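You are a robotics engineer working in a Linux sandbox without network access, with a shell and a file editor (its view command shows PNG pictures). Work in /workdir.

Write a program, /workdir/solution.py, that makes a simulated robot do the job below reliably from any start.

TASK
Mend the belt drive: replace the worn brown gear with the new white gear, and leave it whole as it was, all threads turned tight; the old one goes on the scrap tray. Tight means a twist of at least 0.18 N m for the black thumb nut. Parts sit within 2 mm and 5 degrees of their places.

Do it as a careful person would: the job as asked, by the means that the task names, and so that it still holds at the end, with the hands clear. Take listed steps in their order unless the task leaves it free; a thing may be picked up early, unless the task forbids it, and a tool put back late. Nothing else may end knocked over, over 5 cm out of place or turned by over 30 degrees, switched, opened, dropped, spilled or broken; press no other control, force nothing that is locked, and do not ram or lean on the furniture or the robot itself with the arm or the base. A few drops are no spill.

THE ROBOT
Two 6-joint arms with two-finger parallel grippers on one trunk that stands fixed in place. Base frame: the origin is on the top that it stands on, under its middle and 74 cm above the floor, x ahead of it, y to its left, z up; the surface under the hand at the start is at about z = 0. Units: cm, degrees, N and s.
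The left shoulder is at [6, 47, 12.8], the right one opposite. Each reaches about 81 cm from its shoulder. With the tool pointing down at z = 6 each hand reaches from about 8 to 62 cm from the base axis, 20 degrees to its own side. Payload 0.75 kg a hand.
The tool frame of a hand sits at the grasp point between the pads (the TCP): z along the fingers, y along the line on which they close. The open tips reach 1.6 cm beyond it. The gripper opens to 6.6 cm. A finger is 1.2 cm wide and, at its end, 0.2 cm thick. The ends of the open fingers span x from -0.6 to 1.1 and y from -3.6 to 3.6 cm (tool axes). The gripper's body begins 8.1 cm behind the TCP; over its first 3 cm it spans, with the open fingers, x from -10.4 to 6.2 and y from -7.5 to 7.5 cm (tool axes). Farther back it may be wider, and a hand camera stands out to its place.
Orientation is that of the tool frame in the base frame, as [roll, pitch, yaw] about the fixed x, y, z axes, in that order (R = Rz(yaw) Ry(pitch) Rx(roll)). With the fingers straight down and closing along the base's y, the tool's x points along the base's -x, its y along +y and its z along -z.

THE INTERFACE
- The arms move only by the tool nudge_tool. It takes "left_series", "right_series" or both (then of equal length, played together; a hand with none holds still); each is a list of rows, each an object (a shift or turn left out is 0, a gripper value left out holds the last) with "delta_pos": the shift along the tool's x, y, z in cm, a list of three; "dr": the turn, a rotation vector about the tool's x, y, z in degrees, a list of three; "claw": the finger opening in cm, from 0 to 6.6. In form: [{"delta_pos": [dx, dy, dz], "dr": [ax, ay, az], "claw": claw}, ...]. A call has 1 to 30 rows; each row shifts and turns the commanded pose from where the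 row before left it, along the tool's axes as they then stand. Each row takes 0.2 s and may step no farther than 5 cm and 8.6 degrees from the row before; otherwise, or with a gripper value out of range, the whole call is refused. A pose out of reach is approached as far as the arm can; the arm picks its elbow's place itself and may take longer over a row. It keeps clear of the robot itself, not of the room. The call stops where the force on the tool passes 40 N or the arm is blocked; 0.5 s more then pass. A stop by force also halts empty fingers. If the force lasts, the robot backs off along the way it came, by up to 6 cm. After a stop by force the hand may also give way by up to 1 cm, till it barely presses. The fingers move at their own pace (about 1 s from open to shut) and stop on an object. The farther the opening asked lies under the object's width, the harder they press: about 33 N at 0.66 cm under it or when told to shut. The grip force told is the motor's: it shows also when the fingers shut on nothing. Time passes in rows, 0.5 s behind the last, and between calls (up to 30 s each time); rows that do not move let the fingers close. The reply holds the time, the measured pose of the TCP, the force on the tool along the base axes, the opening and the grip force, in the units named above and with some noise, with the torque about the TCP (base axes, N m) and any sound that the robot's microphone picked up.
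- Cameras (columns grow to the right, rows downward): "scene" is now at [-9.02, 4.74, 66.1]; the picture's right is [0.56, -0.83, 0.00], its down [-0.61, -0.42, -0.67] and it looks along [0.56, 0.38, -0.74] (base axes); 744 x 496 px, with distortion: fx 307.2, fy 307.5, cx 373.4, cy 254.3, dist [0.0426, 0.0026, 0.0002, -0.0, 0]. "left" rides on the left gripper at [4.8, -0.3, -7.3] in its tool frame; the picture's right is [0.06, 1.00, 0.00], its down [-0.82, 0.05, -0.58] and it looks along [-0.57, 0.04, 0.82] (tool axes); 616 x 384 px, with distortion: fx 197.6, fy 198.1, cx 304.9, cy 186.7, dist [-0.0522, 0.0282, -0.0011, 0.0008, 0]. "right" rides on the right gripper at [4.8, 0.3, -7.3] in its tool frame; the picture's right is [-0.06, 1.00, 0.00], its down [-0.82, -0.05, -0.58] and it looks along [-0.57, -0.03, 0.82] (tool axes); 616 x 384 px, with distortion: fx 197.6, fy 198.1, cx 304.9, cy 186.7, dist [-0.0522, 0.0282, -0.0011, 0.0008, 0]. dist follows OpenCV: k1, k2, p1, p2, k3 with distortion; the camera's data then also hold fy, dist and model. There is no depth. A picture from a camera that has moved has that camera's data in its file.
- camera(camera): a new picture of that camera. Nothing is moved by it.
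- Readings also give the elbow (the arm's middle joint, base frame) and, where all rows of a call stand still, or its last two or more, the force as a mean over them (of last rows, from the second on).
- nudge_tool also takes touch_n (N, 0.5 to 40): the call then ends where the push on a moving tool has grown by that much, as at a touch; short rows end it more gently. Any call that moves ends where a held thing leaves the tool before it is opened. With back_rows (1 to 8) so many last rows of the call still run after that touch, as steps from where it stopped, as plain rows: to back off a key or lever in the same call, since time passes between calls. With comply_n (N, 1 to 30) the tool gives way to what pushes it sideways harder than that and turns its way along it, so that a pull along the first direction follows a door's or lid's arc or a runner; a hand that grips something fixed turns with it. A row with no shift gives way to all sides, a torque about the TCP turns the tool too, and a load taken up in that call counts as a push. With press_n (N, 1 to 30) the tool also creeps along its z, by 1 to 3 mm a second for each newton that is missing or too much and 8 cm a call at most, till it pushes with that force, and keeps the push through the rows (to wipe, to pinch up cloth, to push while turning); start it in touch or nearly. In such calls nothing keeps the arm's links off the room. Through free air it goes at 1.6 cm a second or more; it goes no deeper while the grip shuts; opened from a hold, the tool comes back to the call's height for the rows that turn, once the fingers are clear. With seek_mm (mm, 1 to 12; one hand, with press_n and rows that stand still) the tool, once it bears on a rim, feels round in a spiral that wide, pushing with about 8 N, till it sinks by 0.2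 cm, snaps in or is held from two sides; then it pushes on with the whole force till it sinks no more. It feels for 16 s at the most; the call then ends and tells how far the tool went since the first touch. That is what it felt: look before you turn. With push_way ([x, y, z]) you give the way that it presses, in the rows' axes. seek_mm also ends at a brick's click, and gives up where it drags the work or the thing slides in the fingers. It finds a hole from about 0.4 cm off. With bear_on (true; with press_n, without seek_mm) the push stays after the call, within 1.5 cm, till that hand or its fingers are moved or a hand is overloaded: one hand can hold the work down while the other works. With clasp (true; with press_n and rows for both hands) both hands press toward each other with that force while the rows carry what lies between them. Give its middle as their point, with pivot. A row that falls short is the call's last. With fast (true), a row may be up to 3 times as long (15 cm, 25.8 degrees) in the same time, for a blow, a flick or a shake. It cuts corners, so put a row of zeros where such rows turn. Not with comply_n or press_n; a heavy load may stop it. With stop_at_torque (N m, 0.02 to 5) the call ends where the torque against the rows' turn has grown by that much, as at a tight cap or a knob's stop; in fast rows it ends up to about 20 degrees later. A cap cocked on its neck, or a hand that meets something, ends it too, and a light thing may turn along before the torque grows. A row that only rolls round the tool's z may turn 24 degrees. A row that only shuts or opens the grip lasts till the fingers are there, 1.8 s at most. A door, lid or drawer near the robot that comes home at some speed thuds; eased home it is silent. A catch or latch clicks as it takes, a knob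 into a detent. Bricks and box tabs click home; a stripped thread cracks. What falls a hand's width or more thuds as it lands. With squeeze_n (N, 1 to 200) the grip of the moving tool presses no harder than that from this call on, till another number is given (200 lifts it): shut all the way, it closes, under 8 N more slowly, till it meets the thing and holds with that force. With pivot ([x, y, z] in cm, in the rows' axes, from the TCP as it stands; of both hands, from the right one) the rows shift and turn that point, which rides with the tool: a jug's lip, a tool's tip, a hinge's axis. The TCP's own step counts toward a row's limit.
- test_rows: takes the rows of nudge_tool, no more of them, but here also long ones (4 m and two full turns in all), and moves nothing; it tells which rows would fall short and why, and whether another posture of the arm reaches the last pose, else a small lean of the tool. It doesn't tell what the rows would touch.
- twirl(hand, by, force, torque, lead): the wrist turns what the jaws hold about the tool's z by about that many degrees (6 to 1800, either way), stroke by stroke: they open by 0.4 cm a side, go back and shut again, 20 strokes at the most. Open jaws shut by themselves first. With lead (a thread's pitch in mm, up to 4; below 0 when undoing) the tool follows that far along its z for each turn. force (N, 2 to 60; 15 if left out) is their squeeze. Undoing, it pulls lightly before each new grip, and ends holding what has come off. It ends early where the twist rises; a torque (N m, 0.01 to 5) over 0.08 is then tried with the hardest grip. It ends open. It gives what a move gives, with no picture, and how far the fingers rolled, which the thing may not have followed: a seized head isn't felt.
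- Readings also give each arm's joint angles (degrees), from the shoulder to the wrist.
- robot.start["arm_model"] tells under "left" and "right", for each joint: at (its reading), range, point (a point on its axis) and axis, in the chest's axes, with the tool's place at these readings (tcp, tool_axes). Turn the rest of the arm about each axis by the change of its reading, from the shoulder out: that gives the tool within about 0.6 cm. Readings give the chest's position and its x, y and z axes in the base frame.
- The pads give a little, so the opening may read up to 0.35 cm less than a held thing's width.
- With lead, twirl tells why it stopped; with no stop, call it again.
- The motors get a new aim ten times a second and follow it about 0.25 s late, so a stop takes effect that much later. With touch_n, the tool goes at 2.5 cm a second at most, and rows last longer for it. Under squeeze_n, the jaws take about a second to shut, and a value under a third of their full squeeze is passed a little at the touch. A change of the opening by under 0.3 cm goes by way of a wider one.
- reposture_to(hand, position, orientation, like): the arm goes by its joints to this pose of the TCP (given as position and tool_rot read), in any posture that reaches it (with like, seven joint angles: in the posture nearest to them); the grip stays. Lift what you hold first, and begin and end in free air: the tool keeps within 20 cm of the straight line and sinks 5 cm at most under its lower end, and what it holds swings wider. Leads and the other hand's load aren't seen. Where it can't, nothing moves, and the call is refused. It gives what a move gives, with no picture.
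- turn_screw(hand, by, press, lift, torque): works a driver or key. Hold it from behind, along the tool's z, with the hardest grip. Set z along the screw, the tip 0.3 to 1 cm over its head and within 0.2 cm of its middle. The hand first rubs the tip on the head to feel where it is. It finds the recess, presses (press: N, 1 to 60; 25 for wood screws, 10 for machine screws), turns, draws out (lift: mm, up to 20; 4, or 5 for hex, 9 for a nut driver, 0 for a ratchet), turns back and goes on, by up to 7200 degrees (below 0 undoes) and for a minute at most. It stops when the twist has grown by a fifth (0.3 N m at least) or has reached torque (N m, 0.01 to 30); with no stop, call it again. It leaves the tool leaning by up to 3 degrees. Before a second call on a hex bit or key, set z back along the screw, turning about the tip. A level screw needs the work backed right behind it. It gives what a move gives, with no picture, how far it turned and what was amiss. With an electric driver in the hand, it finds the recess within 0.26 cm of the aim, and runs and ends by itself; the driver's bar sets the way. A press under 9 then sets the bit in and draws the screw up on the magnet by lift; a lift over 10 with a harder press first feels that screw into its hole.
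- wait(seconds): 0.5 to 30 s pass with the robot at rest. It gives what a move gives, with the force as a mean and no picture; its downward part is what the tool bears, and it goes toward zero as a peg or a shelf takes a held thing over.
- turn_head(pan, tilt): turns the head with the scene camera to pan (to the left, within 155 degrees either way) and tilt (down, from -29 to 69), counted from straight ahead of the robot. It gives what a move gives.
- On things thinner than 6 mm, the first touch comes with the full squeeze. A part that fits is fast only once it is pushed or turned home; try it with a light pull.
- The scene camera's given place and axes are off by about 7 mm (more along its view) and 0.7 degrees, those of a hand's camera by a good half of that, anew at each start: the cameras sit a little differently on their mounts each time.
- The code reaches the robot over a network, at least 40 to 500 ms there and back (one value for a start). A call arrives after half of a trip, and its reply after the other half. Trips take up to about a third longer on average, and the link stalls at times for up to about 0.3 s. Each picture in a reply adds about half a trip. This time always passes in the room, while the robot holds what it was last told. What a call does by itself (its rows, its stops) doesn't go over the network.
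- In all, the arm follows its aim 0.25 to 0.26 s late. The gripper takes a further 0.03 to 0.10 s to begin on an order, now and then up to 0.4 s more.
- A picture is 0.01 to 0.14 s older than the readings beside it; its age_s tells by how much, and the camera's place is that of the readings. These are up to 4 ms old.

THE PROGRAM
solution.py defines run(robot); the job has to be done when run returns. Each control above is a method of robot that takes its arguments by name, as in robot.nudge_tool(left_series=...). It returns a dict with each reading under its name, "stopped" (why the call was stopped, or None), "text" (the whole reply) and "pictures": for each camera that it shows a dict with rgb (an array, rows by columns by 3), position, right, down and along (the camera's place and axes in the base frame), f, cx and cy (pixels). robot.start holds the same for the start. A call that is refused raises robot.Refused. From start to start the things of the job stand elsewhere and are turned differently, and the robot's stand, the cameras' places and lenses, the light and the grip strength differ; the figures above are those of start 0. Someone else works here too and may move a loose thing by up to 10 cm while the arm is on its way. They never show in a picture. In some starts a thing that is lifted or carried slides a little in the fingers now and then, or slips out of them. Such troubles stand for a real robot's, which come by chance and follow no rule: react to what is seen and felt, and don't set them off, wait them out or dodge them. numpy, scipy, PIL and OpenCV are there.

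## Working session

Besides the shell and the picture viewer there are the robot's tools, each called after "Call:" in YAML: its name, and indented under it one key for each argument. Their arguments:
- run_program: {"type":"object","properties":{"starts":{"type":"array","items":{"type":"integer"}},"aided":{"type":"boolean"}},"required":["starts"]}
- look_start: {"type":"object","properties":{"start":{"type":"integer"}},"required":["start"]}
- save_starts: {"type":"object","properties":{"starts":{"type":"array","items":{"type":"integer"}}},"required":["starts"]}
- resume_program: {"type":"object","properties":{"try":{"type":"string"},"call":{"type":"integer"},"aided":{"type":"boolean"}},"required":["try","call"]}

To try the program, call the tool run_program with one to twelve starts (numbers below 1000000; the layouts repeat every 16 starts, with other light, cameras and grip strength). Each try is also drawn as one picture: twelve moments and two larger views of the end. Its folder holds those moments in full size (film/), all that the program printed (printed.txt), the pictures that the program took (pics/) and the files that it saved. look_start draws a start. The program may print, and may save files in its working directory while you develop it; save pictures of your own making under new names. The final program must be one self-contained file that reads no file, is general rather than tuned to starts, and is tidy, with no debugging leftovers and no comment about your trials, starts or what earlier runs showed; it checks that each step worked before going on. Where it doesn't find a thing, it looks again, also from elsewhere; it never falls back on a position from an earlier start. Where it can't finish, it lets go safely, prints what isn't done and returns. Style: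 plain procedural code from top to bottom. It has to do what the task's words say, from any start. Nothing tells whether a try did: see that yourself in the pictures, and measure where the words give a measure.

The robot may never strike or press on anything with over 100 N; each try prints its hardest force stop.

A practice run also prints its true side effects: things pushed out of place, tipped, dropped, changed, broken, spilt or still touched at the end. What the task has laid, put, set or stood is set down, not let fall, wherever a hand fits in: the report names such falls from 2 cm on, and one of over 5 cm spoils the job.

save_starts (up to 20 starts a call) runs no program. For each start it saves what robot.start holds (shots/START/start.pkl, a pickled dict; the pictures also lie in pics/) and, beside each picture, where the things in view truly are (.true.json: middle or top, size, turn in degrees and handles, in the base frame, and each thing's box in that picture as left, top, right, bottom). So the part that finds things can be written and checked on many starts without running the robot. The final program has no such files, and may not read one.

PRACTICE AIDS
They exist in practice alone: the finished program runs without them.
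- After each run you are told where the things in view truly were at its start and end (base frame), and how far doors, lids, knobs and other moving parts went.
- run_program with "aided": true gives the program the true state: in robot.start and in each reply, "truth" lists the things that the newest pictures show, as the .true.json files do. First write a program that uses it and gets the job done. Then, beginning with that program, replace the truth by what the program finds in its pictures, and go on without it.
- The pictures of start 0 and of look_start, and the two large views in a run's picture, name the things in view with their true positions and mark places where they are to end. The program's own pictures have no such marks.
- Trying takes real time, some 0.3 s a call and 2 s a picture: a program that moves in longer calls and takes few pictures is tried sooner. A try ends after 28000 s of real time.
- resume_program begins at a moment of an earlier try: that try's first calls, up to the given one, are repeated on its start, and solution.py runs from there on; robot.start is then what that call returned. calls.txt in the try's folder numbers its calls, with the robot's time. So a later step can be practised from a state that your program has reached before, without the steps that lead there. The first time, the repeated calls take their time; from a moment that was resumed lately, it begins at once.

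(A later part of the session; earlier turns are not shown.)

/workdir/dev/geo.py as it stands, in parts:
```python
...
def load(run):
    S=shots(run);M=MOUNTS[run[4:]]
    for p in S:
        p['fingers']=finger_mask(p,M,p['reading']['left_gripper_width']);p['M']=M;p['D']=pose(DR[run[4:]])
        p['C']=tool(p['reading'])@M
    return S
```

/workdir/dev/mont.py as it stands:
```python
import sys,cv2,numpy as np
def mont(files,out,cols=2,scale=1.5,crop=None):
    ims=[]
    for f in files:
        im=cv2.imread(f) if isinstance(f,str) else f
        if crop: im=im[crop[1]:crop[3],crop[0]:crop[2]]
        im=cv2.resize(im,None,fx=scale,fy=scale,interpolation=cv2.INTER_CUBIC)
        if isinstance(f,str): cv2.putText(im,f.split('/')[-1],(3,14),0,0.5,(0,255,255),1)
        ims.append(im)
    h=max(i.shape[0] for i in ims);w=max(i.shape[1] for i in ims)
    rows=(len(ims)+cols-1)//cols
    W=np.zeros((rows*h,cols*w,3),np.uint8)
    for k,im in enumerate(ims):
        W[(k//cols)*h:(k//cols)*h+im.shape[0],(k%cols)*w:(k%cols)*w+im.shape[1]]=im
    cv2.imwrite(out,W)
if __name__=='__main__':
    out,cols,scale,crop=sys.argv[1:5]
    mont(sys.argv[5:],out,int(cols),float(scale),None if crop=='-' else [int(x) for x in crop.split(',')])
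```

```bash
cd /workdir && cat src/40_arm.py src/50_see.py src/55_room.py
```

```text
# ---------------------------------------------------------------- moving the arm

JOINTS = [0, 1, 3, 4, 5, 6]
SOFTNESS = np.array([0.6, 0.27, 0.26, 0.7, 0.6, 0.6])   # degrees by which a joint's aim leads it for each N m
SLACK = np.array([0.16, 0.36, 0.38, 0.05, 0.17, 0.02])  # the lead at which a joint overcomes its friction
SHOULDER = np.array([6.0, 47.0, 12.8])
DOWN = np.diag([-1.0, 1.0, -1.0])
UP = np.array([0.0, 0.0, 1.0])
TRAVEL_HEIGHT = 16.0
WIDE_OPEN = 6.6


def upright(place, yaw):
    """Tool pose with the fingers straight down."""
    return pose(place, about_z(yaw) @ DOWN)


def raised(frame, height):
    return pose(height * UP) @ frame


def bearing(frame):
    """Direction from the shoulder, which is the hand's yaw there with the wrist unrolled."""
    return np.degrees(np.arctan2(frame[1, 3] - SHOULDER[1], frame[0, 3] - SHOULDER[0]))


def leaned(goal, degrees):
    """The tool pose with its fingers swung away from the shoulder."""
    return moved(goal, np.r_[0, 0, 0, about_z(bearing(goal)) @ (0, -np.radians(degrees), 0)])


def lean_needed(goal, back=0.0):
    """How far the tool has to lean to reach a pose, or to point at it from so far back."""
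    return next((lean for lean in range(0, 60, 3)
                 if norm(apply(leaned(goal, lean), (0, 0, -20 - back)) - SHOULDER) < 57), 60)


def joint_angles(reading):
    return np.array(reading["left_joint angles"], float)[JOINTS]


def read_pose(reading, side="left"):
    axes = Rotation.from_euler("xyz", reading[side + "_tool_rot"], degrees=True).as_matrix()
    return pose(reading[side + "_position"], axes)


def arm_pose(job, angles):
    """The tool's pose at these joint angles, and its change for each degree of each joint."""
    axes, points = np.array(job.arm["axis"])[JOINTS], np.array(job.arm["point"])[JOINTS]
    turns = Rotation.from_rotvec(axes * (angles - np.array(job.arm["at"])[JOINTS])[:, None], degrees=True)
    frame = job.chest
    for joint, turn in enumerate(turns.as_matrix()):
        frame = frame @ pose(points[joint] - turn @ points[joint], turn)
        axes[joint], points[joint] = frame[:3, :3] @ axes[joint], apply(frame, points[joint])
    frame = frame @ pose(job.arm["tcp"], np.transpose(job.arm["tool_axes"]))
    return frame, np.radians(np.vstack([np.cross(axes, frame[:3, 3] - points).T, axes.T]))


def hand_pose(job, reading=None, offsets=None):
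    """Where the tool truly is: its reading, corrected by the six joint offsets and the one in height."""
    reading, offsets = reading or job.reading, job.offsets if offsets is None else offsets
    angles = joint_angles(reading)
    error = gap(arm_pose(job, angles)[0], arm_pose(job, angles + offsets[:6])[0])
    return raised(moved(read_pose(reading), error), offsets[6])


def angles_for(job, goal):
    """The joint readings at which the tool truly has this pose."""
    angles = joint_angles(job.reading)
    for _ in range(25):
        frame, rates = arm_pose(job, angles + job.offsets[:6])
        angles += np.clip(np.linalg.solve(rates, gap(raised(frame, job.offsets[6]), goal)), -20, 20)
    return wrapped(angles)


def joint_lead(job):
    """By how much each joint's aim leads it, judged from the friction that shows in the force reading."""
    frame, rates = arm_pose(job, joint_angles(job.reading))
    at_wrist = rates[:3] + np.cross(rates[3:].T, -20 * frame[:3, 2]).T
    load = np.r_[(job.reading["left_ft_force"] @ at_wrist)[:3] / 100, (job.reading["left_ft_torque"] @ rates[3:])[3:]]
    lead = -SOFTNESS * np.degrees(load)
    return 0.3 * lead + 0.7 * np.clip(lead, -1.6 * SLACK, 1.6 * SLACK)


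def rows_along(poses):
    steps = [gap(np.eye(4), inv(before) @ after) for before, after in zip(poses, poses[1:])]
    return [{"delta_pos": step[:3].tolist(), "dr": np.degrees(step[3:]).tolist()} for step in steps]


def rows_between(job, first, last, pace):
    """Rows that lead the TCP straight from one set of joint angles to another."""
    start, end = arm_pose(job, first)[0], arm_pose(job, last)[0]
    change = last - first
    turn = max(abs(change[0] - change[5]), np.degrees(norm(gap(start, end)[3:])), abs(change[5]) / 2)
    parts = np.linspace(0, 1, 2 + int(max(norm(gap(start, end)[:3]) / pace, turn / 7)))
    return rows_along([pose((1 - part) * start[:3, 3] + part * end[:3, 3],
                            arm_pose(job, first + part * change)[0][:3, :3]) for part in parts])


def play(job, rows, **options):
    """Runs rows on the left arm; tells whether they ran to their end."""
    for first in range(0, len(rows), 30):
        job.reading = job.robot.nudge_tool(left_series=rows[first:first + 30], **options)
        if job.held:
            job.places[job.held] = hand_pose(job) @ job.hold
            if "left the tool" in (job.reading["stopped"] or "") or job.reading["left_gripper_width"] < 0.6:
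                job.held = None
                raise RuntimeError("it slipped out of the fingers")
        if job.reading["stopped"]:
            return False
    return True


def move(job, goal, pace=3.0, **options):
    """One straight move to a true pose, with each joint aimed ahead by what its friction takes."""
    way = angles_for(job, goal) - angles_for(job, hand_pose(job))
    angles, lead = joint_angles(job.reading), joint_lead(job)
    ahead = np.sign(way) * np.clip(np.sign(way) * lead, SLACK, 1.8 * SLACK) * (abs(way) > 0.06)
    return play(job, rows_between(job, angles + lead, angles + way + ahead, pace), **options)


def can_reach(job, goal):
    """Whether the arm gets down to a pose without meeting its own body."""
    way = np.linspace(joint_angles(job.reading), angles_for(job, raised(goal, 6)), 7)
    poses = [arm_pose(job, angles)[0] for angles in (*way, angles_for(job, raised(goal, -0.6)))]
    report = job.robot.test_rows(left_series=rows_along(poses)).get("left hand would fall short", "")
    if report: note('can_reach', report)  #DEV
    return str(len(way)) not in report.split("(")[0]


def settle(job, goal, within=0.05):
    """Repeats a move till the tool is there; tells whether it got there."""
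    for _ in range(8):
        miss = gap(hand_pose(job), goal)
        note('  settle', miss[:3], np.degrees(miss[3:]), 'way', angles_for(job, goal) - angles_for(job, hand_pose(job)), 'lead', joint_lead(job))  #DEV
        if norm(miss[:2]) < within and abs(miss[2]) < 0.05 + within and norm(miss[3:]) < 0.008 + 0.05 * within:
            return True
        if not move(job, goal):
            break
    return norm(gap(hand_pose(job), goal)[:3]) < 0.15 + within


def set_claw(job, opening, **options):
    """Eases every joint's aim back to where the joint stands, and moves the fingers; returns their opening."""
    angles = joint_angles(job.reading)
    play(job, rows_between(job, angles + joint_lead(job), angles, 3) + [{"claw": float(opening)}], **options)
    return job.reading["left_gripper_width"]


def roll_rows(degrees, step=23.9):
    count = int(abs(degrees) / step) + 1
    return [{"dr": [0, 0, degrees / count]}] * count


def travel(job, goal):
    """Up, across, and down to the goal."""
    here = hand_pose(job)
    if norm(gap(here, goal)[:2]) > 1.5 or norm(gap(here, goal)[3:]) > 0.3:
        height = max(TRAVEL_HEIGHT, here[2, 3], goal[2, 3])
        for end in (here, goal):
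            above = raised(end, height - end[2, 3])
            if end[2, 3] < height - 1 and not settle(job, leaned(above, lean_needed(above)), 0.8):
                raise RuntimeError("the hand was held up on its way")
    if not settle(job, goal, 0.3):
        raise RuntimeError("the hand can't get to its place")


def clear_right_hand(job):
    """Draws the right hand back to its own side."""
    start = read_pose(job.reading, "right")
    if start[1, 3] > -35:
        above = np.maximum(start[:3, 3], (-np.inf, -np.inf, 20))
        places = np.vstack([np.linspace(start[:3, 3], above, 6), np.linspace(above, (27, -45, above[2]), 22)])
        job.reading = job.robot.nudge_tool(right_series=rows_along([pose(place, start[:3, :3]) for place in places]))
        if job.reading["right_position"][1] > -35:
            raise RuntimeError("the right hand stays in the way")


# ---------------------------------------------------------------- looking

CELL = 0.25
GRID = np.stack(np.meshgrid(np.arange(-5, 70, CELL), np.arange(-30, 75, CELL), [0.0], indexing="ij"), -1)[:, :, 0]


def finger_shape(opening):
    edges = np.concatenate([line(FINGER[a], FINGER[b], 0.55) for a, b in FINGER_EDGES]) + (0, opening / 2, 0)
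    return {"edges": [edges, edges * (1, -1, 1)]}


def finger_mask(picture, mount, opening):
    corners = FINGER_CONTOUR + (0, opening / 2, 0)
    contour = np.concatenate([line(a, b) for a, b in zip(corners, np.roll(corners, -1, 0))]).reshape(-1, 3)
    mask = np.zeros(picture["rgb"].shape[:2], np.uint8)
    for side in (1, -1):
        cv2.fillPoly(mask, [project(picture, apply(inv(mount), contour * (1, side, 1))).round().astype(np.int32)], 1)
    return cv2.dilate(mask, np.ones((5, 5), np.uint8))


def add_colours(job, picture, camera):
    """Adds each pixel's brightness and hue, measured against the table, which fills most of a camera's first view."""
    logs = np.log(cv2.GaussianBlur(picture["rgb"].astype(np.float32), (0, 0), 0.8) + 8)
    if camera not in job.table_colour:
        pixels, visible = table_pixels(picture, GRID[40:200:4, 120:340:4])
        job.table_colour[camera] = np.median(sample(logs, pixels)[visible], 0)
    logs -= job.table_colour[camera]
    picture["colours"] = np.dstack([logs.mean(-1), logs[..., 0] - logs[..., 1], logs[..., 2] - logs[..., 1]])


def look(job):
    picture = dict(job.robot.camera(camera="left")["pictures"]["left"])
    picture["eye"] = hand_pose(job) @ job.mount
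    picture["fingers"] = finger_mask(picture, job.mount, job.reading["left_gripper_width"])
    keep(job, picture)  #DEV
    add_colours(job, picture, "left")
    mark_bare_table(job, picture)
    return picture


def look_from_head(job):
    picture = dict(job.robot.camera(camera="scene")["pictures"]["scene"])
    picture["eye"] = pose(job.head_shift) @ camera_pose(picture)
    keep(job, picture)  #DEV
    add_colours(job, picture, "scene")
    mark_bare_table(job, picture)
    return picture


def table_pixels(picture, points):
    """Pixels of points of the room, and whether they are in view."""
    local = apply(inv(picture["eye"]), points)
    pixels = project(picture, local)
    return pixels, in_view(picture, pixels) & (local[..., 2] > 1)


def likeness(picture, colour, points):
    """How like the colour the picture is at these points of the room (0 to 1), and which of them are in view."""
    pixels, visible = table_pixels(picture, points)
    alike = np.exp(-0.5 * (((picture["colours"] - colour[0]) / colour[1]) ** 4).sum(-1))
    return sample(alike, pixels) * visible, visible


def disc(radius):
    offsets = np.arange(-int(radius / CELL), int(radius / CELL) + 1) * CELL
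    return (np.hypot(*np.meshgrid(offsets, offsets)) <= radius).astype(float)


def patches(picture, colour, height, radius):
    """Places of lone level patches of this colour and size, the clearest first."""
    alike, visible = likeness(picture, colour, GRID + height * UP)
    layers = np.dstack([alike, visible])
    inner, middle, outer = (cv2.filter2D(layers, -1, disc(r)) for r in (radius, 1.5 * radius + 0.3, 1.5 * radius + 1.3))
    ring = outer - middle
    score = (inner[..., 0] - 0.3 * inner[..., 1]) / (0.7 * disc(radius).sum()) - ring[..., 0] / (ring[..., 1] + 1)
    score = cv2.GaussianBlur(score, (0, 0), 0.3 * radius / CELL)
    peaks = (score == ndimage.maximum_filter(score, int(2 * radius / CELL))) & (score > 0.2)
    return GRID[peaks][np.argsort(-score[peaks])][:12]


def spot_drive(picture):
    """Rough pose of the whole drive, by its red knob between the two black nuts; None if it doesn't show."""
    turns = np.array([about_z(yaw) for yaw in range(0, 360, 2)])
    best, best_score = None, 0.45
    for knob in patches(picture, RED, 10.9, 1.0):
        scores = []
        for y in (-7.42, 10.18):
            on, beside = (likeness(picture, BLACK, knob + rim(0, y, 10.4, radius).reshape(-1, 3) @ turns.mT)[0].mean(1)
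                          for radius in (0.9, 2.3))
            scores.append(on - beside)
        score = ndimage.gaussian_filter1d(np.min(scores, 0), 1, mode="wrap")
        if score.max() > best_score:
            best, best_score = pose(knob, turns[score.argmax()]) @ pose((0, 1.38, 0)), score.max()
    note('spot_drive', best_score)  #DEV
    return best


def seat_of(job, name):
    return job.drive @ pose(PARTS[name].seat)


def things(job, without):
    """Shape and pose of the drive and of the parts."""
    parts = [(PARTS[name].shape, frame) for name, frame in job.places.items() if name not in without]
    return parts if "drive" in without else parts + [(FRAME, job.drive)]


def bodies(job, picture, without):
    return [(shape, inv(picture["eye"]) @ frame) for shape, frame in things(job, without)]


def sight_drive(job, picture, guess=None, sigma=(0.08, 0.08, 0.08, 0.5, 0.5, 0.5)):
    """Measures the hand against the drive, and refits the arm's offsets and the drive's place to all such sightings."""
    shape = joined((FRAME, (0, 0, 0)), *[(PARTS[name].shape, PARTS[name].seat) for name in job.untouched])
    guess = job.drive if guess is None else guess
    pivot = (*(inv(guess) @ hand_pose(job))[:2, 3].clip(-9, 9), 10)
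    found, agreement, _ = search(picture, shape, inv(picture["eye"]) @ guess, sigma, 0.5,
                                 bodies(job, picture, ["drive", *job.untouched]), pivot, 8)
    note('sight', agreement, *dev_gap(picture["eye"] @ inv(job.mount), job.drive @ inv(found) @ inv(job.mount)))  #DEV
    if agreement < 0.4:
        return False
    job.sightings = job.sightings[:6] + job.sightings[6:][-5:] + [(job.reading, inv(job.mount @ found))]

    def misfit(values):
        drive = pose((*values[7:9], 0), about_z(values[9]))
        misses = [gap(hand_pose(job, reading, values), drive @ hand) / ((0.03,) * 3 + (0.004,) * 3)
                  for reading, hand in job.sightings]
        expected = np.r_[values[:7] / (1, 0.5, 0.5, 3, 3, 3, 0.3), wrapped(values[9] - job.first_yaw) / 3]
        return np.concatenate([expected, *misses, misses[-1]])

    values = least_squares(misfit, np.r_[job.offsets, job.drive[:2, 3], yaw_of(job.drive)], max_nfev=6).x
    job.offsets, job.drive = values[:7], pose((*values[7:9], 0), about_z(values[9]))
    picture["eye"] = hand_pose(job) @ job.mount
    job.places.update({name: seat_of(job, name) for name in job.untouched})
    note('  offsets', values)  #DEV
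    return True


def measure_mount(job):
    """Finds where the hand camera truly sits, from the fingers in its picture."""
    for opening in (WIDE_OPEN, 5.0, 3.5):
        opening = set_claw(job, opening)
        picture = job.robot.camera(camera="left")["pictures"]["left"]
        given = inv(read_pose(job.reading)) @ camera_pose(picture)
        found, agreement, _ = search(picture, finger_shape(opening), inv(given), (0.45,) * 3 + (0.25,) * 3, 0.8,
                                     pivot=given[:3, 3], tries=80)
        start = pose(inv(found)[:3, 3], given[:3, :3])
        found, agreement, _ = fit(picture, finger_shape(opening), inv(start), (0.1,) * 3 + (0.35,) * 3, pivot=start[:3, 3])
        note('mount', agreement, *dev_gap(given, inv(found)))  #DEV
        if agreement > 0.72:
            job.mount = inv(found)
            return
    raise RuntimeError("the fingers don't show clearly in the hand camera")


def working_yaw(job):
    """The hand's yaw at the drive: the fingers close along it, and the camera is on the robot's side."""
    return wrapped(yaw_of(job.drive) + 30, 180) - 30


def find_drive(job):
    """Finds the drive from the head, then measures it and the arm with the hand camera."""
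    for pan, tilt in ((35, 52), (10, 55), (60, 55), (35, 40), (-20, 55)):
        job.reading = job.robot.turn_head(pan=pan, tilt=tilt)
        overview = look_from_head(job)
        from_head = job.drive = spot_drive(overview)
        if from_head is not None:
            break
        move(job, upright((22, 58, 30), 0))
    else:
        raise RuntimeError("the drive is nowhere to be seen")
    job.first_yaw = yaw_of(job.drive)
    move(job, raised(hand_pose(job), max(0, 24 - hand_pose(job)[2, 3])))
    move(job, upright(apply(job.drive, (0, 0, 21)), working_yaw(job)) @ pose((-1, 0, 0)))
    measure_mount(job)
    for along, height, turn in ((0, 21, 0), (0, 17, 0), (-8, 16, 0), (-3, 19, -70), (3, 19, 70), (8, 16, 0)):
        move(job, upright(apply(job.drive, (0, along, height)), working_yaw(job) + turn) @ pose((-1, 0, 0)))
        picture = look(job)
        if job.sightings:
            sight_drive(job, picture, sigma=(0.25, 0.25, 0.25, 1, 1, 1))
        else:
            sight_drive(job, picture, spot_drive(picture), (0.3, 0.3, 0.6, 3, 3, 2))
    if len(job.sightings) < 4:
        raise RuntimeError("the hand camera can't make out the drive")
    job.head_shift = gap(from_head, job.drive)[:3]
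    mark_bare_table(job, {**overview, "eye": pose(job.head_shift) @ overview["eye"]})


def match(job, picture, name, guess, sigma, tries):
    """How well a part's edges show near a guess (0 if its colour doesn't), and its pose."""
    part = PARTS[name]
    sigma = sigma if part.period else (*sigma[:5], 0.01)
    found, agreement, _ = search(picture, part.shape, inv(picture["eye"]) @ guess, sigma, 0.6,
                                 bodies(job, picture, [name]), (0, 0, part.patch[0]), tries)
    found = picture["eye"] @ found
    alike, visible = likeness(picture, part.colour, apply(found, rim(0, 0, part.patch[0], 0.8 * part.patch[1])))
    note('match', name, agreement, alike.sum() / max(visible.sum(), 1), found[:3, 3], *dev_gap(guess, found))  #DEV
    return agreement * (alike.sum() > 0.4 * visible.sum()), found


def locate(job, picture, name, guess, sigma, tries=4):
    """Measures a part near a guess and notes its pose; tells whether it showed there."""
    agreement, found = match(job, picture, name, guess, sigma, tries)
    if agreement > PARTS[name].least:
        job.places[name] = found
    return agreement > PARTS[name].least


def mark_bare_table(job, picture):
    """Notes the cells that this picture shows as bare table."""
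    if not job.sightings:
        return
    colours, from_eye = picture["colours"], inv(picture["eye"])
    plain = (ndimage.gaussian_gradient_magnitude(colours[..., 0], 1.2) < 0.022) & (colours[..., 0] > -0.6)
    plain &= norm(cv2.GaussianBlur(colours[..., 1:], (0, 0), 1.5), axis=-1) < 0.045
    pixels, visible = table_pixels(picture, GRID)
    visible &= ~hidden(apply(from_eye, GRID), [({"sheets": PLATE["sheets"]}, from_eye @ job.drive)])
    labels, _ = ndimage.label(ndimage.binary_opening(visible & (sample(plain, pixels) > 0.5), disc(0.5)))
    job.bare |= (labels > 0) & (np.bincount(labels.ravel())[labels] * CELL ** 2 > 40)


# ---------------------------------------------------------------- finding room

def distance_to(shape, frame, points):
    """How far points are from a shape, taken as solid down to the table."""
    local = apply(inv(frame), points)
    blocks = [(norm(local[..., :2] - (x, y), axis=-1) - radius, top) for x, y, _, top, radius in shape.get("solids", ())]
    blocks += [((abs(local[..., :2] - (x, y)) - half).max(-1), top) for x, y, _, top, *half in shape.get("slabs", ())]
    return np.min([np.maximum(beside, local[..., 2] - top) for beside, top in blocks], 0)


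def room_at(job, points, without):
    return np.min([distance_to(shape, frame, points) for shape, frame in things(job, without)], 0)


def on_grid(values, points):
    cells = (points[..., :2] - GRID[0, 0, :2]) / CELL
    return ndimage.map_coordinates(values, np.moveaxis(cells, -1, 0), order=0, mode="nearest")


def depth_in_unknown(job, points):
    """How far points lie from all that is known, be it bare table or a thing of the job."""
    return on_grid(ndimage.distance_transform_edt(~job.bare & (room_at(job, GRID, []) > 2)) * CELL, points)


def clearances(job, goals, name):
    """The room round the hand at each pose; whatever is unknown counts as tall."""
    points = np.array([apply(goal, HAND) for goal in goals])
    from_unknown = np.maximum(1 + points[..., 2] / 10 - depth_in_unknown(job, points), points[..., 2] - 28)
    return np.minimum(room_at(job, points, [name]), from_unknown).min(1)


def roomiest(job, goals, name):
    """Of several tool poses, one in reach that has room and little roll of the wrist."""
    rolls = np.array([abs(wrapped(yaw_of(goal) - bearing(goal))) for goal in goals])
    leans = np.array([180 - tilt_of(goal) for goal in goals])
    room = clearances(job, goals, name)
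    for best in np.argsort(0.003 * rolls + 0.02 * leans - np.minimum(room, 1.0)):
        if rolls[best] < 168 and lean_needed(goals[best]) < 4 and can_reach(job, goals[best]):
            note('roomiest', name, room[best], 'roll', rolls[best], 'lean', leans[best])  #DEV
            return goals[best]
    raise RuntimeError("its place is out of reach")


def free_place(job, name):
    """A pose on the bare table for a part, near its seat and well away from everything else."""
    free = ndimage.distance_transform_edt(job.bare & (room_at(job, GRID, [name]) > 0)) * CELL
    places = GRID[::4, ::4].reshape(-1, 3)
    places = places[abs(norm((places - SHOULDER)[:, :2], axis=1) - 35) < 13]
    spine = line((0, -6.5, 0), (0, 9.3, 0), 4).reshape(-1, 3) if name == "cover" else np.zeros((1, 3))
    choices = []
    for turn in (0, -45, 45, -90):
        axes = about_z(yaw_of(job.drive) + turn)
        margin = on_grid(free, places[:, None] + spine @ axes.T).min(1) - PARTS[name].radius
        merit = np.minimum(margin, 6) - 0.1 * norm(places - seat_of(job, name)[:3, 3], axis=1) - 0.02 * abs(turn)
        choices.append((merit.max(), margin[merit.argmax()], pose(places[merit.argmax()], axes)))
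    _, margin, place = max(choices, key=lambda choice: choice[0])
    note('free_place', name, place[:2, 3], yaw_of(place), margin); dev_map(job, name, place)  #DEV
    if margin < 1.5:
        raise RuntimeError("there is no free place on the table")
    return place
```

```bash
cd /workdir && cat dev/sb.sh dev/lib.py dev/ed.py dev/build.sh; cat dev/devtail.py 2>/dev/null || ls dev; ls runs | tail -20; ls runs/011_start6 | head
```

```text
#!/bin/bash
# context of setbacks: sb.sh prefix [n]
for d in /workdir/runs/$1*; do grep -v -E 'settle|offsets' $d/say.txt | grep -m${3:-2} -B${2:-6} -E 'SETBACK' | cut -c1-170 | sed "1i --- $(basename $d)"; done
import glob,pickle,json,sys,time
for f in sorted(glob.glob('/workdir/src/*.py')): exec(compile(open(f).read(),f,'exec'))
from mont import mont
np.set_printoptions(precision=2,suppress=True,linewidth=170)
VERB=[False]
def note(*a):
    if VERB[0]: print(*[round(float(x),2) if isinstance(x,(float,np.floating)) else x for x in a])
def keep(*a): pass
st=dev_map=keep
def dev_gap(a,b):
    d=gap(a,b);return d[:3],np.degrees(d[3:]).round(1)
def draw(p,bods,s=3,crop=None):
    im=cv2.resize(np.ascontiguousarray(p['rgb'][...,::-1]).astype(np.uint8),None,fx=s,fy=s,interpolation=cv2.INTER_CUBIC)
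    for k,(shape,F) in enumerate(bods):
        P=apply(F,outline(shape,inv(F)[:3,3]));u=project(p,P);ok=(in_view(p,u)&~hidden(P,bods)).all(1)
        for x,y in ((u[ok][:,::2].reshape(-1,2)+.5)*s-.5):
            cv2.circle(im,(int(x*16),int(y*16)),10,[(0,0,255),(0,255,0),(255,0,255),(0,255,255),(255,255,0),(0,128,255),(0,255,0)][k%7],-1,cv2.LINE_AA,4)
    if crop: im=im[int(crop[1]*s):int(crop[3]*s),int(crop[0]*s):int(crop[2]*s)].copy()
    cv2.putText(im,str(p.get('id','')),(3,14),0,0.5,(0,255,255),1)
    return im
_L={}
def log(run):
    if run not in _L: _L[run]=pickle.load(open(f'/workdir/runs/{run}/log.pkl','rb'))
    return _L[run]
def pics(run): return [i for i,l in enumerate(log(run)) if l[0]=='camera']
def at(run,i):
    "job state and picture of log entry i"
    n,k,r=log(run)[i];c=k['camera'];p=dict(r['pictures'][c])
    idx=[j for j,l in enumerate(log(run)) if j and c in l[2]['pictures']]
    files=sorted(glob.glob(f'/workdir/runs/{run}/pics/*_{c}.png'),key=lambda f:int(f.split('/')[-1].split('_')[0]))[-len(idx):]
    p['rgb']=cv2.imread(files[idx.index(i)])[...,::-1].copy();p['id']=f'{run}:{i}';p['truth']=r.get('truth')
    if 'job' not in r: return None,p
    job=SimpleNamespace(**r['job']);p['eye']=r['eye']
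    if c=='left': p['fingers']=finger_mask(p,job.mount,job.reading['left_gripper_width'])
    job.table_colour=getattr(job,'table_colour',{});add_colours(job,p,c);job.bare=np.zeros(GRID.shape[:2],bool)
    return job,p
TN={'first nut':'black thumb nut','second nut':'black thumb nut','cover':'gear cover','brown gear':'worn brown gear'}
def truth(run,i,job,name):
    "true centre of a part in the job's frame, with its entry"
    L=log(run);d=[t for t in L[0][2]['truth'] if t['name']=='gear cover'][0]['centre']
    c=[(apply(job.drive,np.array(t['centre'])-(d[0],d[1],0)),t) for t in L[i][2].get('truth',[]) if t['name']==TN.get(name,name) and 'centre' in t]
    if not c: return None,None
    return min(c,key=lambda c:norm(c[0]-job.places[name][:3,3]) if name in job.places else 0)
def centre(name,F): return apply(F,(0,1.38 if name=='cover' else 0,PARTS[name].height/2))
def sub(f,a,b):
    f='/workdir/src/'+f;s=open(f).read(); assert a in s,(f,a); open(f,'w').write(s.replace(a,b))
def fun(f,name,new):
    "replace the top-level function name"
    import re
    f='/workdir/src/'+f;s=open(f).read();a=s.index('\ndef '+name+'(')+1;m=re.search(r'\n\n\n',s[a:]);b=a+m.start()+1 if m else len(s)
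    new=new.strip('\n')
    open(f,'w').write(s[:a]+new+'\n'+s[b:] if new else s[:a-2]+s[b:])
#!/bin/bash
# build.sh dev [experiment.py] | final
cd /workdir
if [ "$1" = final ]; then cat src/*.py | grep -v '#DEV' > solution.py
else cat src/*.py $2 dev/devtail.py > solution.py; fi
python3 -c "import ast;ast.parse(open('solution.py').read())" && wc -l solution.py


# ---- development only
import pickle, time, traceback
LOG = []
np.set_printoptions(precision=2, suppress=True, linewidth=200)
def note(*a):
    with open('say.txt', 'a') as f:
        print(len(LOG) - 1, *[round(float(x), 2) if isinstance(x, (float, np.floating)) else x for x in a], file=f)
def dev_gap(a, b):
    d = gap(a, b); return d[:3], np.degrees(d[3:]).round(1)
def st(job, tag):
    r = job.reading; d = inv(job.drive) @ hand_pose(job)
    note(tag, r['time'], d[:3, 3], np.degrees(d[:2, 2]).round(1), 'q6', joint_angles(r)[5], 'F', r['left_ft_force'], r['left_ft_torque'], 'w', r['left_gripper_width'], r['left_finger_force'])
def dev_map(job, name, place):
    im = np.dstack([job.bare * 200, job.bare * 200, job.bare * 200]).astype(np.uint8)
    im[room_at(job, GRID, [name]) < 0, 2] = 255
    im[distance_to(PARTS[name].shape, place, GRID) < 0] = (0, 200, 0)
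    cv2.imwrite(f'map_{len(LOG):04d}.png', im[::-1, ::-1])
def snapshot(job):
    import copy
    return {k: copy.copy(v) for k, v in vars(job).items() if k not in ('robot', 'bare')}
def keep(job, picture):
    LOG[-1][2]['job'] = snapshot(job); LOG[-1][2]['eye'] = picture['eye']; JOB[:] = [job]
JOB = []
STD = ('time', 'left_', 'right_', 'chest', 'head pan', 'left joints', 'right joints', 'truth')
class Wrap:
    def __init__(s, r):
        s.r = r; s.start = r.start; s.Refused = r.Refused; LOG.append(('start', {}, s.slim(r.start)))
    def slim(s, o):
        return {**o, 'pictures': {c: {k: v for k, v in p.items() if k != 'rgb'} for c, p in (o.get('pictures') or {}).items()}}
    def __getattr__(s, n):
        def f(**k):
            o = getattr(s.r, n)(**k); LOG.append((n, k, s.slim(o)))
            extra = [l for l in o['text'].split('\n') if l and not l.startswith(STD)]
            if extra and n != 'camera': note('!!', n, o.get('time'), extra)
            return o
        return f
_run = globals().get('experiment', run)
def run(robot):
    t = time.process_time()
    try:
        _run(Wrap(robot))
    except BaseException:
        note(traceback.format_exc()); print('CRASH', traceback.format_exc().splitlines()[-1])
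    finally:
        print('calls', len(LOG), 'pics', sum(l[0] == 'camera' for l in LOG), 'cpu', round(time.process_time() - t))
        pickle.dump(LOG, open('log.pkl', 'wb'))
008_start8
009_start0
009_start10
009_start11
009_start14
009_start5
009_start8
010_start8
011_start1
011_start12
011_start13
011_start15
011_start16
011_start2
011_start3
011_start4
011_start6
011_start7
011_start8
011_start9
calls.txt
film
film.png
log.pkl
map_0107.png
map_0187.png
map_0213.png
map_0240.png
pics
printed.txt
```

```bash
cd /workdir && for d in runs/011_start*; do echo $d; grep -h "match tray" $d/say.txt | sort -k3 -n -r | head -1 | cut -c1-160; done; cat shots/6/pics/*scene*.true.json | python3 -c "import json,sys; d=json.load(sys.stdin); print(json.dumps(d)[:2500])"
```

```text
runs/011_start1
24 match tray 0.75 1.0 [40.49 -0.23 -0.12] [-0.26  0.02 -0.12] [ 0.6 -0.2 -3. ]
runs/011_start12
24 match tray 0.76 1.0 [ 30.8  -10.18  -0.18] [-0.2   0.07 -0.18] [ 1.   0.1 -3.3]
runs/011_start13
23 match tray 0.68 1.0 [35.93 -0.34 -0.17] [-0.07  0.16 -0.17] [  0.8   0.1 -18.1]
runs/011_start15
23 match tray 0.73 1.0 [35.08 -4.82 -0.23] [-0.17 -0.07 -0.23] [  1.1   0.1 -17.9]
runs/011_start16
23 match tray 0.64 1.0 [31.02 -0.02 -0.18] [-0.23 -0.02 -0.18] [ 0.9  0.1 -2.8]
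runs/011_start2
23 match tray 0.73 1.0 [36.25 -4.77 -0.27] [-0.25 -0.02 -0.27] [ 1.   0.1 12.1]
runs/011_start3
25 match tray 0.72 1.0 [43.09 -9.41 -0.22] [-0.16 -0.16 -0.22] [ 1.1  0.3 -2.1]
runs/011_start4
23 match tray 0.75 1.0 [41.11 -6.07 -0.19] [-0.14 -0.07 -0.19] [  1.1  -0.1 -18.3]
runs/011_start6
23 match tray 0.78 1.0 [28.82 -4.14 -0.46] [ 0.07 -0.14 -0.46] [ 0.7  0.8 12.9]
runs/011_start7
23 match tray 0.6 0.99 [32.13 -0.32 -0.21] [ 0.13  0.18 -0.21] [ 0.4  0.2 -3.5]
runs/011_start8
24 match tray 0.76 1.0 [ 31.8  -10.12  -0.41] [ 0.05 -0.12 -0.41] [ 0.5  1.  11.6]
runs/011_start9
23 match tray 0.67 0.99 [31.79  0.43 -0.04] [-0.21  0.18 -0.04] [-0.1  0.2 -3.8]
{"time_s": 0.0, "things": [{"name": "white gear", "centre": [35.2, 33.2, 1.5], "size": [5.9, 5.9, 3.0], "yaw": -158.0, "tilt": 0, "foot_top_z": [0.0, 3.0], "box": [328, 239, 350, 258]}, {"name": "blue gear", "centre": [24.5, 18.5, 7.5], "size": [5.9, 5.9, 2.2], "yaw": -90.0, "tilt": 0, "foot_top_z": [6.4, 8.6], "box": [358, 276, 385, 300]}, {"name": "gear cover", "centre": [24.5, 22.0, 10.1], "size": [20.8, 5.0, 2.8], "yaw": -90.0, "tilt": 0, "foot_top_z": [8.7, 11.5], "box": [310, 252, 406, 305]}, {"name": "black thumb nut", "centre": [24.5, 30.8, 10.0], "size": [2.6, 2.6, 1.5], "yaw": -90.0, "tilt": 0, "foot_top_z": [9.3, 10.8], "box": [315, 253, 328, 265]}, {"name": "black thumb nut", "centre": [24.5, 13.2, 10.0], "size": [2.6, 2.6, 1.5], "yaw": -90.0, "tilt": 0, "foot_top_z": [9.3, 10.8], "box": [389, 281, 401, 294]}, {"name": "worn brown gear", "centre": [24.5, 22.8, 6.9], "size": [5.9, 5.9, 3.0], "yaw": -90.0, "tilt": 0, "foot_top_z": [5.4, 8.4], "box": [342, 271, 362, 294]}, {"name": "scrap tray", "top": [26.5, -5.0, 0.4], "size": [10.0, 10.0], "yaw": -93.0}, {"name": "drive leaflet", "centre": [51.3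, 16.3, 13.3], "size": [42.0, 19.3, 26.5], "yaw": -89.0, "tilt": 0, "foot_top_z": [0.0, 26.5], "box": [337, 112, 540, 282]}, {"name": "feeder leaflet", "centre": [52.4, -59.0, 13.3], "size": [42.0, 19.3, 26.5], "yaw": -90.0, "tilt": 0, "foot_top_z": [0.0, 26.5], "box": [638, 201, 768, 380]}, {"name": "green sensor", "centre": [21.5, -24.5, 2.8], "size": [2.2, 2.4, 4.4], "yaw": -90.0, "tilt": 0, "foot_top_z": [0.6, 5.0], "box": [564, 385, 586, 407]}, {"name": "sensor stand", "centre": [21.5, -24.5, 0.9], "size": [5.0, 5.0, 1.7], "yaw": -90.0, "tilt": 0, "foot_top_z": [0.0, 1.7], "box": [550, 382, 582, 420]}]}
```

```bash
cd /workdir && dev/sb.sh 011_start7 12 2; dev/sb.sh 011_start4 10 2
```

```text
--- 011_start7
220 match cover 0.45 0.64 [30.25 25.42 10.56] [0.2  0.08 0.3 ] [ 1.7 -7.6  0.1]
220 match cover 0.38 0.62 [30.39 25.37  9.6 ] [ 0.34  0.02 -0.16] [-0.1 -3.6 -0.1]
220 match cover 0.53 0.88 [30.09 25.35 11.34] [ 0. -0. -0.] [ 0. -0.  0.]
220 HOLD cover [0.04 0.01 0.08] [-0.1 -1.1 -0.1]
220 free_place cover [-4. 20.] -0.41 6.1
221 !! test_rows None ['every row is in reach']
221 roomiest cover 1.12 roll 109.94 lean 1.07
225 match cover 0.33 0.67 [-3.94 20.04  3.52] [-0.08  0.   -0.07] [0.2 2.9 0.6]
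225 match cover 0.33 0.69 [-3.71 20.    3.27] [ 0.14 -0.03  0.17] [-1.5  1.8 -0.4]
225 match cover 0.32 0.69 [-3.7  20.1   3.24] [0.15 0.07 0.64] [1.4 1.4 0.1]
225 match cover 0.21 0.45 [-3.72 20.07  2.  ] [ 0.13  0.03 -0.1 ] [ 0.5 -0.6  0.4]
225 match cover 0.32 0.67 [-3.95 20.04  3.51] [-0.01 -0.   -0.01] [ 0.   0.4 -0.1]
225 SETBACK cover it doesn't show between the fingers
--- 011_start4
288   lower [-0.02 -0.09 -0.  ] [1.7, -7.3, 9.7] [0.27, 0.32, -0.01]
289 released 385.4 [-20.55 -20.22   2.66] [ 0.9 -0.2] q6 -1.6 F [1.5, -2.8, -1.8] [-0.02, 0.02, 0.0] w 3.4 0.0
291 match blue gear 0.64 0.99 [18.94  0.89 -0.06] [-0.04 -0.01 -0.06] [-0.1  0.2 -0. ]
291 ===== scrap brown gear 386.8
292 !! test_rows None ['every row is in reach']
292 roomiest brown gear 0.91 roll 0.0 lean 24.0
297 sight 0.72 [-0.03 -0.09  0.05] [ 0.1  0.1 -0.1]
297 match brown gear 0.66 0.85 [39.86 21.61  5.41] [0.01 0.06 0.01] [-0.4  0.4 -0. ]
305 grip 402.8 [0.02 0.86 8.39] [ 18.9 -13.4] q6 -1.3 F [3.1, -2.1, -0.1] [-0.04, 0.08, 0.01] w 2.95 32.3
306 !! nudge_tool 405.8 ['stopped in row 11 (left hand): the held thing left the tool; the commanded pose is now the measured one']
306 SETBACK brown gear it slipped out of the fingers
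```

```bash
cd /workdir && for s in 9 12; do grep -n -E "=====|SETBACK|free_place" runs/011_start$s/say.txt | cut -c1-150; done
```

```text
16:18 ===== find_part tray 23.0
27:23 ===== find_part white gear 29.4
35:29 ===== lay_aside first nut 36.5
119:97 free_place first nut [30. 47.] -0.29 5.97
139:109 ===== lay_aside second nut 147.8
261:210 free_place second nut [20.  9.] -0.09 5.99
282:223 ===== lay_aside cover 310.6
304:235 free_place cover [-5. 21.] -0.15 6.3
325:248 ===== lay_aside blue gear 338.7
353:265 free_place blue gear [18. 27.] -0.14 4.89
374:278 ===== scrap brown gear 371.6
418:303 ===== mount white gear 400.9
486:351 ===== mount blue gear 449.4
554:394 ===== mount cover 492.4
2314:446 SETBACK cover it is nowhere to be seen
2315:446 ===== mount cover 667.5
2465:482 ===== mount second nut 721.3
2613:597 ===== mount first nut 885.5
16:18 ===== find_part tray 27.3
28:24 ===== find_part white gear 35.6
38:29 ===== lay_aside first nut 43.9
117:92 free_place first nut [17. 26.] -0.44 6.45
138:105 ===== lay_aside second nut 169.3
234:184 free_place second nut [17.  8.] -0.27 6.2
255:197 ===== lay_aside cover 318.3
279:211 free_place cover [45. 44.] -0.31 6.56
300:224 ===== lay_aside blue gear 354.9
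324:237 free_place blue gear [12. 17.] -0.32 6.06
345:250 ===== scrap brown gear 390.9
397:278 ===== mount white gear 427.9
465:323 ===== mount blue gear 483.7
524:362 ===== mount cover 532.9
606:401 ===== mount second nut 584.7
649:434 SETBACK second nut it is nowhere to be seen
650:434 ===== mount second nut 631.5
696:465 SETBACK second nut it is nowhere to be seen
697:465 ===== mount second nut 676.9
826:563 ===== mount first nut 848.0
863:589 SETBACK first nut it is nowhere to be seen
864:589 ===== mount first nut 890.9
```

```bash
cd /workdir && sed -n 606,720p runs/011_start12/say.txt | grep -v settle | cut -c1-150;  sed -n 826,880p runs/011_start12/say.txt | grep -v settle | cut -c1-150; sed -n 130,138p runs/011_start12/say.txt | grep -v settle | cut -c1-150;sed -n 250,255p runs/011_start12/say.txt | grep -v settle | cut -c1-150
```

```text
401 ===== mount second nut 584.7
405 match second nut 0.27 0.5 [25.67  8.67  0.09] [0.42 0.42 0.09] [-0.7  0.5  0. ]
405 match second nut 0.27 0.84 [-1.92  0.8   0.04] [ 0.08 -0.45  0.04] [-0. -0. -0.]
411 match second nut 0.82 0.58 [16.77  7.77  0.07] [-0.23 -0.73  0.07] [ 0.1 -0.1 -0. ]
415 match second nut 0.26 0.6 [24.9   8.25 -0.06] [-0.35 -0.   -0.06] [ 0.4  0.  -0. ]
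415 match second nut 0.27 0.85 [-2.11  0.8   0.03] [ 0.14 -0.45  0.03] [-0.  -0.1 -0. ]
419 match second nut 0.23 0.71 [25.09 25.15 -0.05] [-0.16 -0.1  -0.05] [ 0.4  0.  -0. ]
419 match second nut 0.33 0.73 [-4.63 -0.63  0.05] [ 0.12 -0.63  0.05] [ 0.1  0.  -0. ]
419 match second nut 0.8 0.35 [16.81  7.76  0.04] [ 0.06 -0.49  0.04] [ 0.1 -0.   0. ]
432 match second nut 0.24 0.78 [24.75  8.37 -0.01] [-0.25 -0.38 -0.01] [ 0.  0. -0.]
432 match second nut 0.21 0.95 [-2.5  -3.46 -0.04] [ 0.25  0.04 -0.04] [ 0.  -0.1  0. ]
434 SETBACK second nut it is nowhere to be seen
434 ===== mount second nut 631.5
438 match second nut 0.26 0.52 [25.35  8.02 -0.04] [ 0.1  -0.23 -0.04] [ 0.4  0.  -0. ]
438 match second nut 0.27 0.84 [-1.99  0.83  0.02] [ 0.01 -0.42  0.02] [ 0.1 -0.  -0. ]
442 match second nut 0.82 0.21 [16.86  7.83  0.16] [-0.64 -0.67  0.16] [ 0.  -0.3  0. ]
445 match second nut 0.31 0.59 [25.12  8.14 -0.06] [-0.13 -0.11 -0.06] [ 0.4  0.  -0. ]
445 match second nut 0.19 0.99 [-2.3  -4.28  0.04] [ 0.2  -0.28  0.04] [0.1 0.  0. ]
445 match second nut 0.25 0.75 [-4.79  1.48  0.01] [0.21 0.73 0.01] [-0.7  0.5  0. ]
445 match second nut 0.28 0.86 [-2.26  1.04  0.07] [-0.26 -0.46  0.07] [ 0.2 -0.1  0. ]
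449 match second nut 0.22 0.76 [25.   25.1  -0.03] [-0.25 -0.15 -0.03] [ 0.  0. -0.]
449 match second nut 0.79 0.45 [16.76  7.78  0.03] [ 0.01 -0.47  0.03] [ 0.1 -0.   0. ]
449 match second nut 0.34 0.7 [-4.52 -0.58  0.06] [ 0.48 -0.58  0.06] [0.2 0.1 0. ]
451 match second nut 0.38 0.41 [25.84  7.72  0.03] [ 0.59 -0.53  0.03] [ 0.2 -0.   0. ]
451 match second nut 0.19 0.99 [-2.24 -4.28  0.01] [ 0.26 -0.03  0.01] [0.1 0.1 0. ]
451 match second nut 0.27 0.83 [-2.06  0.95  0.06] [-0.06 -0.55  0.06] [ 0.1 -0.1  0. ]
451 match second nut 0.23 0.96 [-5.26  0.92  0.09] [-0.26  0.17  0.09] [-0.8  0.5  0. ]
461 match second nut 0.26 0.69 [24.78  8.36 -0.05] [-0.22 -0.14 -0.05] [ 0.4  0.  -0. ]
461 match second nut 0.18 0.99 [-2.74 -2.88 -0.06] [-0.24 -0.13 -0.06] [ 0.3  0.  -0. ]
465 SETBACK second nut it is nowhere to be seen
465 ===== mount second nut 676.9
468 match second nut 0.29 0.58 [24.87  8.51 -0.  ] [-0.63  0.26 -0.  ] [ 0.1 -0.   0. ]
468 match second nut 0.67 0.5 [16.84  7.73  0.1 ] [-0.16 -0.02  0.1 ] [-0.1 -0.1  0. ]
468 match second nut 0.21 0.46 [25.85 16.3   0.05] [0.35 0.05 0.05] [0.1 0.  0. ]
468 match second nut 0.26 0.82 [-2.57  1.59  0.1 ] [-0.32  0.34  0.1 ] [-0.7  0.5  0. ]
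469 !! test_rows None ['every row is in reach']
469 roomiest second nut 1.05 roll 0.0 lean 0.0
473 match second nut 0.61 0.95 [16.92  7.84  0.08] [ 0.09  0.12 -0.02] [0.2 0.1 0. ]
481 grip 697.8 [-12.22  -9.02   2.08] [-0.1 -0.2] q6 -1.3 F [1.6, -4.9, 0.4] [0.09, 0.09, 0.02] w 2.41 32.6
482 lifted 699.8 [-12.27  -8.85   3.95] [-0.1  0.3] q6 -1.5 F [0.2, -1.2, -8.0] [-0.25, -0.14, -0.03] w 2.41 33.2
483 match second nut 0.61 0.92 [16.83  7.98  1.86] [-0.   -0.01 -0.08] [-1.7 -0.5  0. ]
563 ===== mount first nut 848.0
567 match first nut 0.0 1.0 [38.75 -6.5  -0.  ] [ 0.  0. -0.] [0. 0. 0.]
573 match first nut 0.0 0.99 [38.5  -5.75 -0.  ] [ 0.  0. -0.] [ 0.  0. -0.]
575 match first nut 0.0 0.79 [26.5   1.25 -0.  ] [ 0. -0. -0.] [ 0. -0. -0.]
578 match first nut 0.0 0.97 [37.5  0.   0. ] [-0.  0.  0.] [-0.  0. -0.]
578 match first nut 0.23 0.72 [25.08 25.   -0.03] [-0.17 -0.25 -0.03] [-0.  0.  0.]
578 match first nut 0.0 0.54 [40.   -2.25  0.  ] [ 0. -0.  0.] [-0.  0. -0.]
578 match first nut 0.3 0.45 [-5.48  0.45  0.02] [-0.48  0.45  0.02] [ 0. -0.  0.]
581 match first nut 0.8 0.29 [17.16 25.69  0.1 ] [-0.09 -0.56  0.1 ] [-0.  0. -0.]
587 match first nut 0.0 0.91 [37.   9.5 -0. ] [ 0.  0. -0.] [ 0.  0. -0.]
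587 match first nut 0.27 0.65 [24.85  8.27 -0.07] [-0.4  -0.23 -0.07] [ 0.4  0.  -0. ]
587 match first nut 0.2 0.99 [-2.49 -2.87  0.04] [0.01 0.13 0.04] [0.1 0.1 0. ]
589 SETBACK first nut it is nowhere to be seen
589 ===== mount first nut 890.9
593 match first nut 0.0 0.98 [38.5 -6.   0. ] [ 0. -0.  0.] [ 0. -0. -0.]
593 match first nut 0.64 0.69 [17.07 25.8   0.06] [-0.18 -0.2   0.06] [-0.1 -0.   0. ]
593 match first nut 0.3 0.52 [27.83 27.95 -0.08] [-0.67 -0.3  -0.08] [ 0.4  0.  -0. ]
593 match first nut 0.0 0.58 [40.5 -9.   0. ] [ 0. -0.  0.] [ 0. -0. -0.]
594 !! test_rows None ['every row is in reach']
594 roomiest first nut 1.05 roll 0.0 lean 0.0
598 match first nut 0.57 1.0 [17.15 25.85  0.09] [0.08 0.05 0.03] [-0.8  0.5  0. ]
97 match first nut 0.66 0.91 [17.09 26.25  3.43] [ 0. -0. -0.] [-0.  -0.1 -0. ]
97 HOLD first nut [ 0.03 -0.03 -0.03] [-0.4 -0.5 -0. ]
99   lower [-0.13  0.    0.49] [-0.4, -1.3, 4.3] [0.22, 0.05, -0.08]
100   lower [0.01 0.09 0.22] [0.1, -1.7, 4.9] [0.34, 0.07, -0.08]
101   lower [ 0.12  0.06 -0.  ] [-0.1, 1.9, 12.5] [0.24, 0.21, 0.06]
102   lower [ 0.12  0.02 -0.01] [-1.2, 6.1, 24.5] [0.28, 0.25, 0.09]
103 released 167.6 [-12.2    9.     1.99] [-0.3  0.3] q6 -1.1 F [-1.4, 1.8, -2.1] [-0.09, 0.07, 0.04] w 3.8 0.2
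105 match first nut 0.59 0.98 [17.09 25.99  0.07] [-0.04 -0.04  0.08] [-1.5 -0.9 -0. ]
105 ===== lay_aside second nut 169.3
192   lower [-0.08 -0.07  0.19] [1.8, -1.5, 5.7] [0.27, 0.17, 0.07]
193   lower [-0.09 -0.05  0.02] [1.1, -5.2, 11.4] [0.25, 0.18, 0.08]
194   lower [-0.09 -0.05  0.02] [-0.3, -4.6, 14.1] [0.3, 0.16, 0.07]
195 released 316.6 [-11.9   -9.09   1.96] [-0.2  0.5] q6 -1.4 F [0.0, -1.8, 0.5] [0.2, 0.12, 0.06] w 3.73 0.0
197 match second nut 0.6 0.99 [16.89  7.97  0.04] [-0.02  0.03  0.02] [ 1.8  0.6 -0. ]
197 ===== lay_aside cover 318.3
```

```bash
cd /workdir && grep -v -E "settle|offsets" runs/011_start4/say.txt | grep -A25 SETBACK | cut -c1-150; cat runs/011_start4/printed.txt | tail -30
```

```text
306 SETBACK brown gear it slipped out of the fingers
306 ===== scrap brown gear 405.8
307 !! test_rows None ['every row is in reach']
307 roomiest brown gear 2.1 roll 0.0 lean 24.0
311 sight 0.81 [-0.02 -0.02  0.01] [-0.1  0.1  0.1]
311 match brown gear 0.32 0.25 [39.76 21.64  9.01] [-0.09  0.07 -0.29] [ 0.9 -0.7  0. ]
311 match brown gear 0.69 0.97 [39.86 21.58  5.44] [0.   0.01 0.04] [-0.8 -0.2 -0. ]
321 grip 421.0 [-0.01  0.84  8.46] [ 18.9 -13.6] q6 -1.7 F [2.8, -0.9, 2.0] [0.17, 0.31, 0.04] w 2.97 32.8
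322 lifted 424.1 [-0.19  0.89 13.04] [ 18.2 -13.3] q6 -2.1 F [0.4, -0.5, -8.2] [-0.13, -0.3, -0.02] w 2.97 32.8
323 match brown gear 0.62 0.74 [39.63 21.71  9.97] [ 0.   -0.04 -0.06] [-0.1  0.8  0. ]
323 match brown gear 0.6 0.73 [39.63 21.7   9.98] [ 0.01 -0.04  0.45] [-0.1  0.5  0. ]
323 match brown gear 0.36 0.77 [39.59 21.71  9.43] [-0.04 -0.04  0.4 ] [-1.4 -1.6  0. ]
323 match brown gear 0.36 0.69 [39.51 21.79  8.96] [-0.12  0.05  0.43] [4.  6.3 0. ]
323 match brown gear 0.6 0.73 [39.61 21.71  9.99] [-0.02  0.    0.02] [ 0.  -0.1 -0. ]
323 HOLD brown gear [-0.02 -0.04 -0.04] [-0.1  0.7  0. ]
324 !! test_rows None ['every row is in reach']
324 roomiest brown gear -0.46 roll 0.02 lean 24.47
328 match brown gear 0.66 0.74 [41.29 -5.86  3.38] [-0.06  0.1  -0.39] [ 1.9  1.1 -0. ]
328 match brown gear 0.67 0.74 [41.29 -5.87  3.37] [-0.05  0.1   0.1 ] [ 1.9  1.1 -0. ]
328 match brown gear 0.66 0.74 [41.3  -5.87  3.37] [-0.05  0.1   0.6 ] [ 1.9  1.1 -0. ]
328 match brown gear 0.27 0.63 [41.25 -5.84  2.3 ] [-0.09  0.13  0.03] [ 5.   4.5 -0.1]
328 match brown gear 0.67 0.74 [41.29 -5.86  3.38] [ 0.    0.   -0.01] [ 0.1  0.  -0. ]
328 HOLD brown gear [-0.06  0.11 -0.4 ] [ 2.   1.2 -0. ]
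330   lower [ 0.08 -0.16  0.15] [6.6, -8.3, 4.0] [0.14, 0.25, 0.04]
331   lower [-0.05 -0.09  0.13] [-5.8, 8.7, 0.1] [-0.3, -0.16, -0.03]
332   lower [-0.   -0.13  0.15] [5.4, -7.3, 6.5] [0.26, 0.45, 0.04]
brown gear: it slipped out of the fingers
calls 707 pics 98 cpu 55
```

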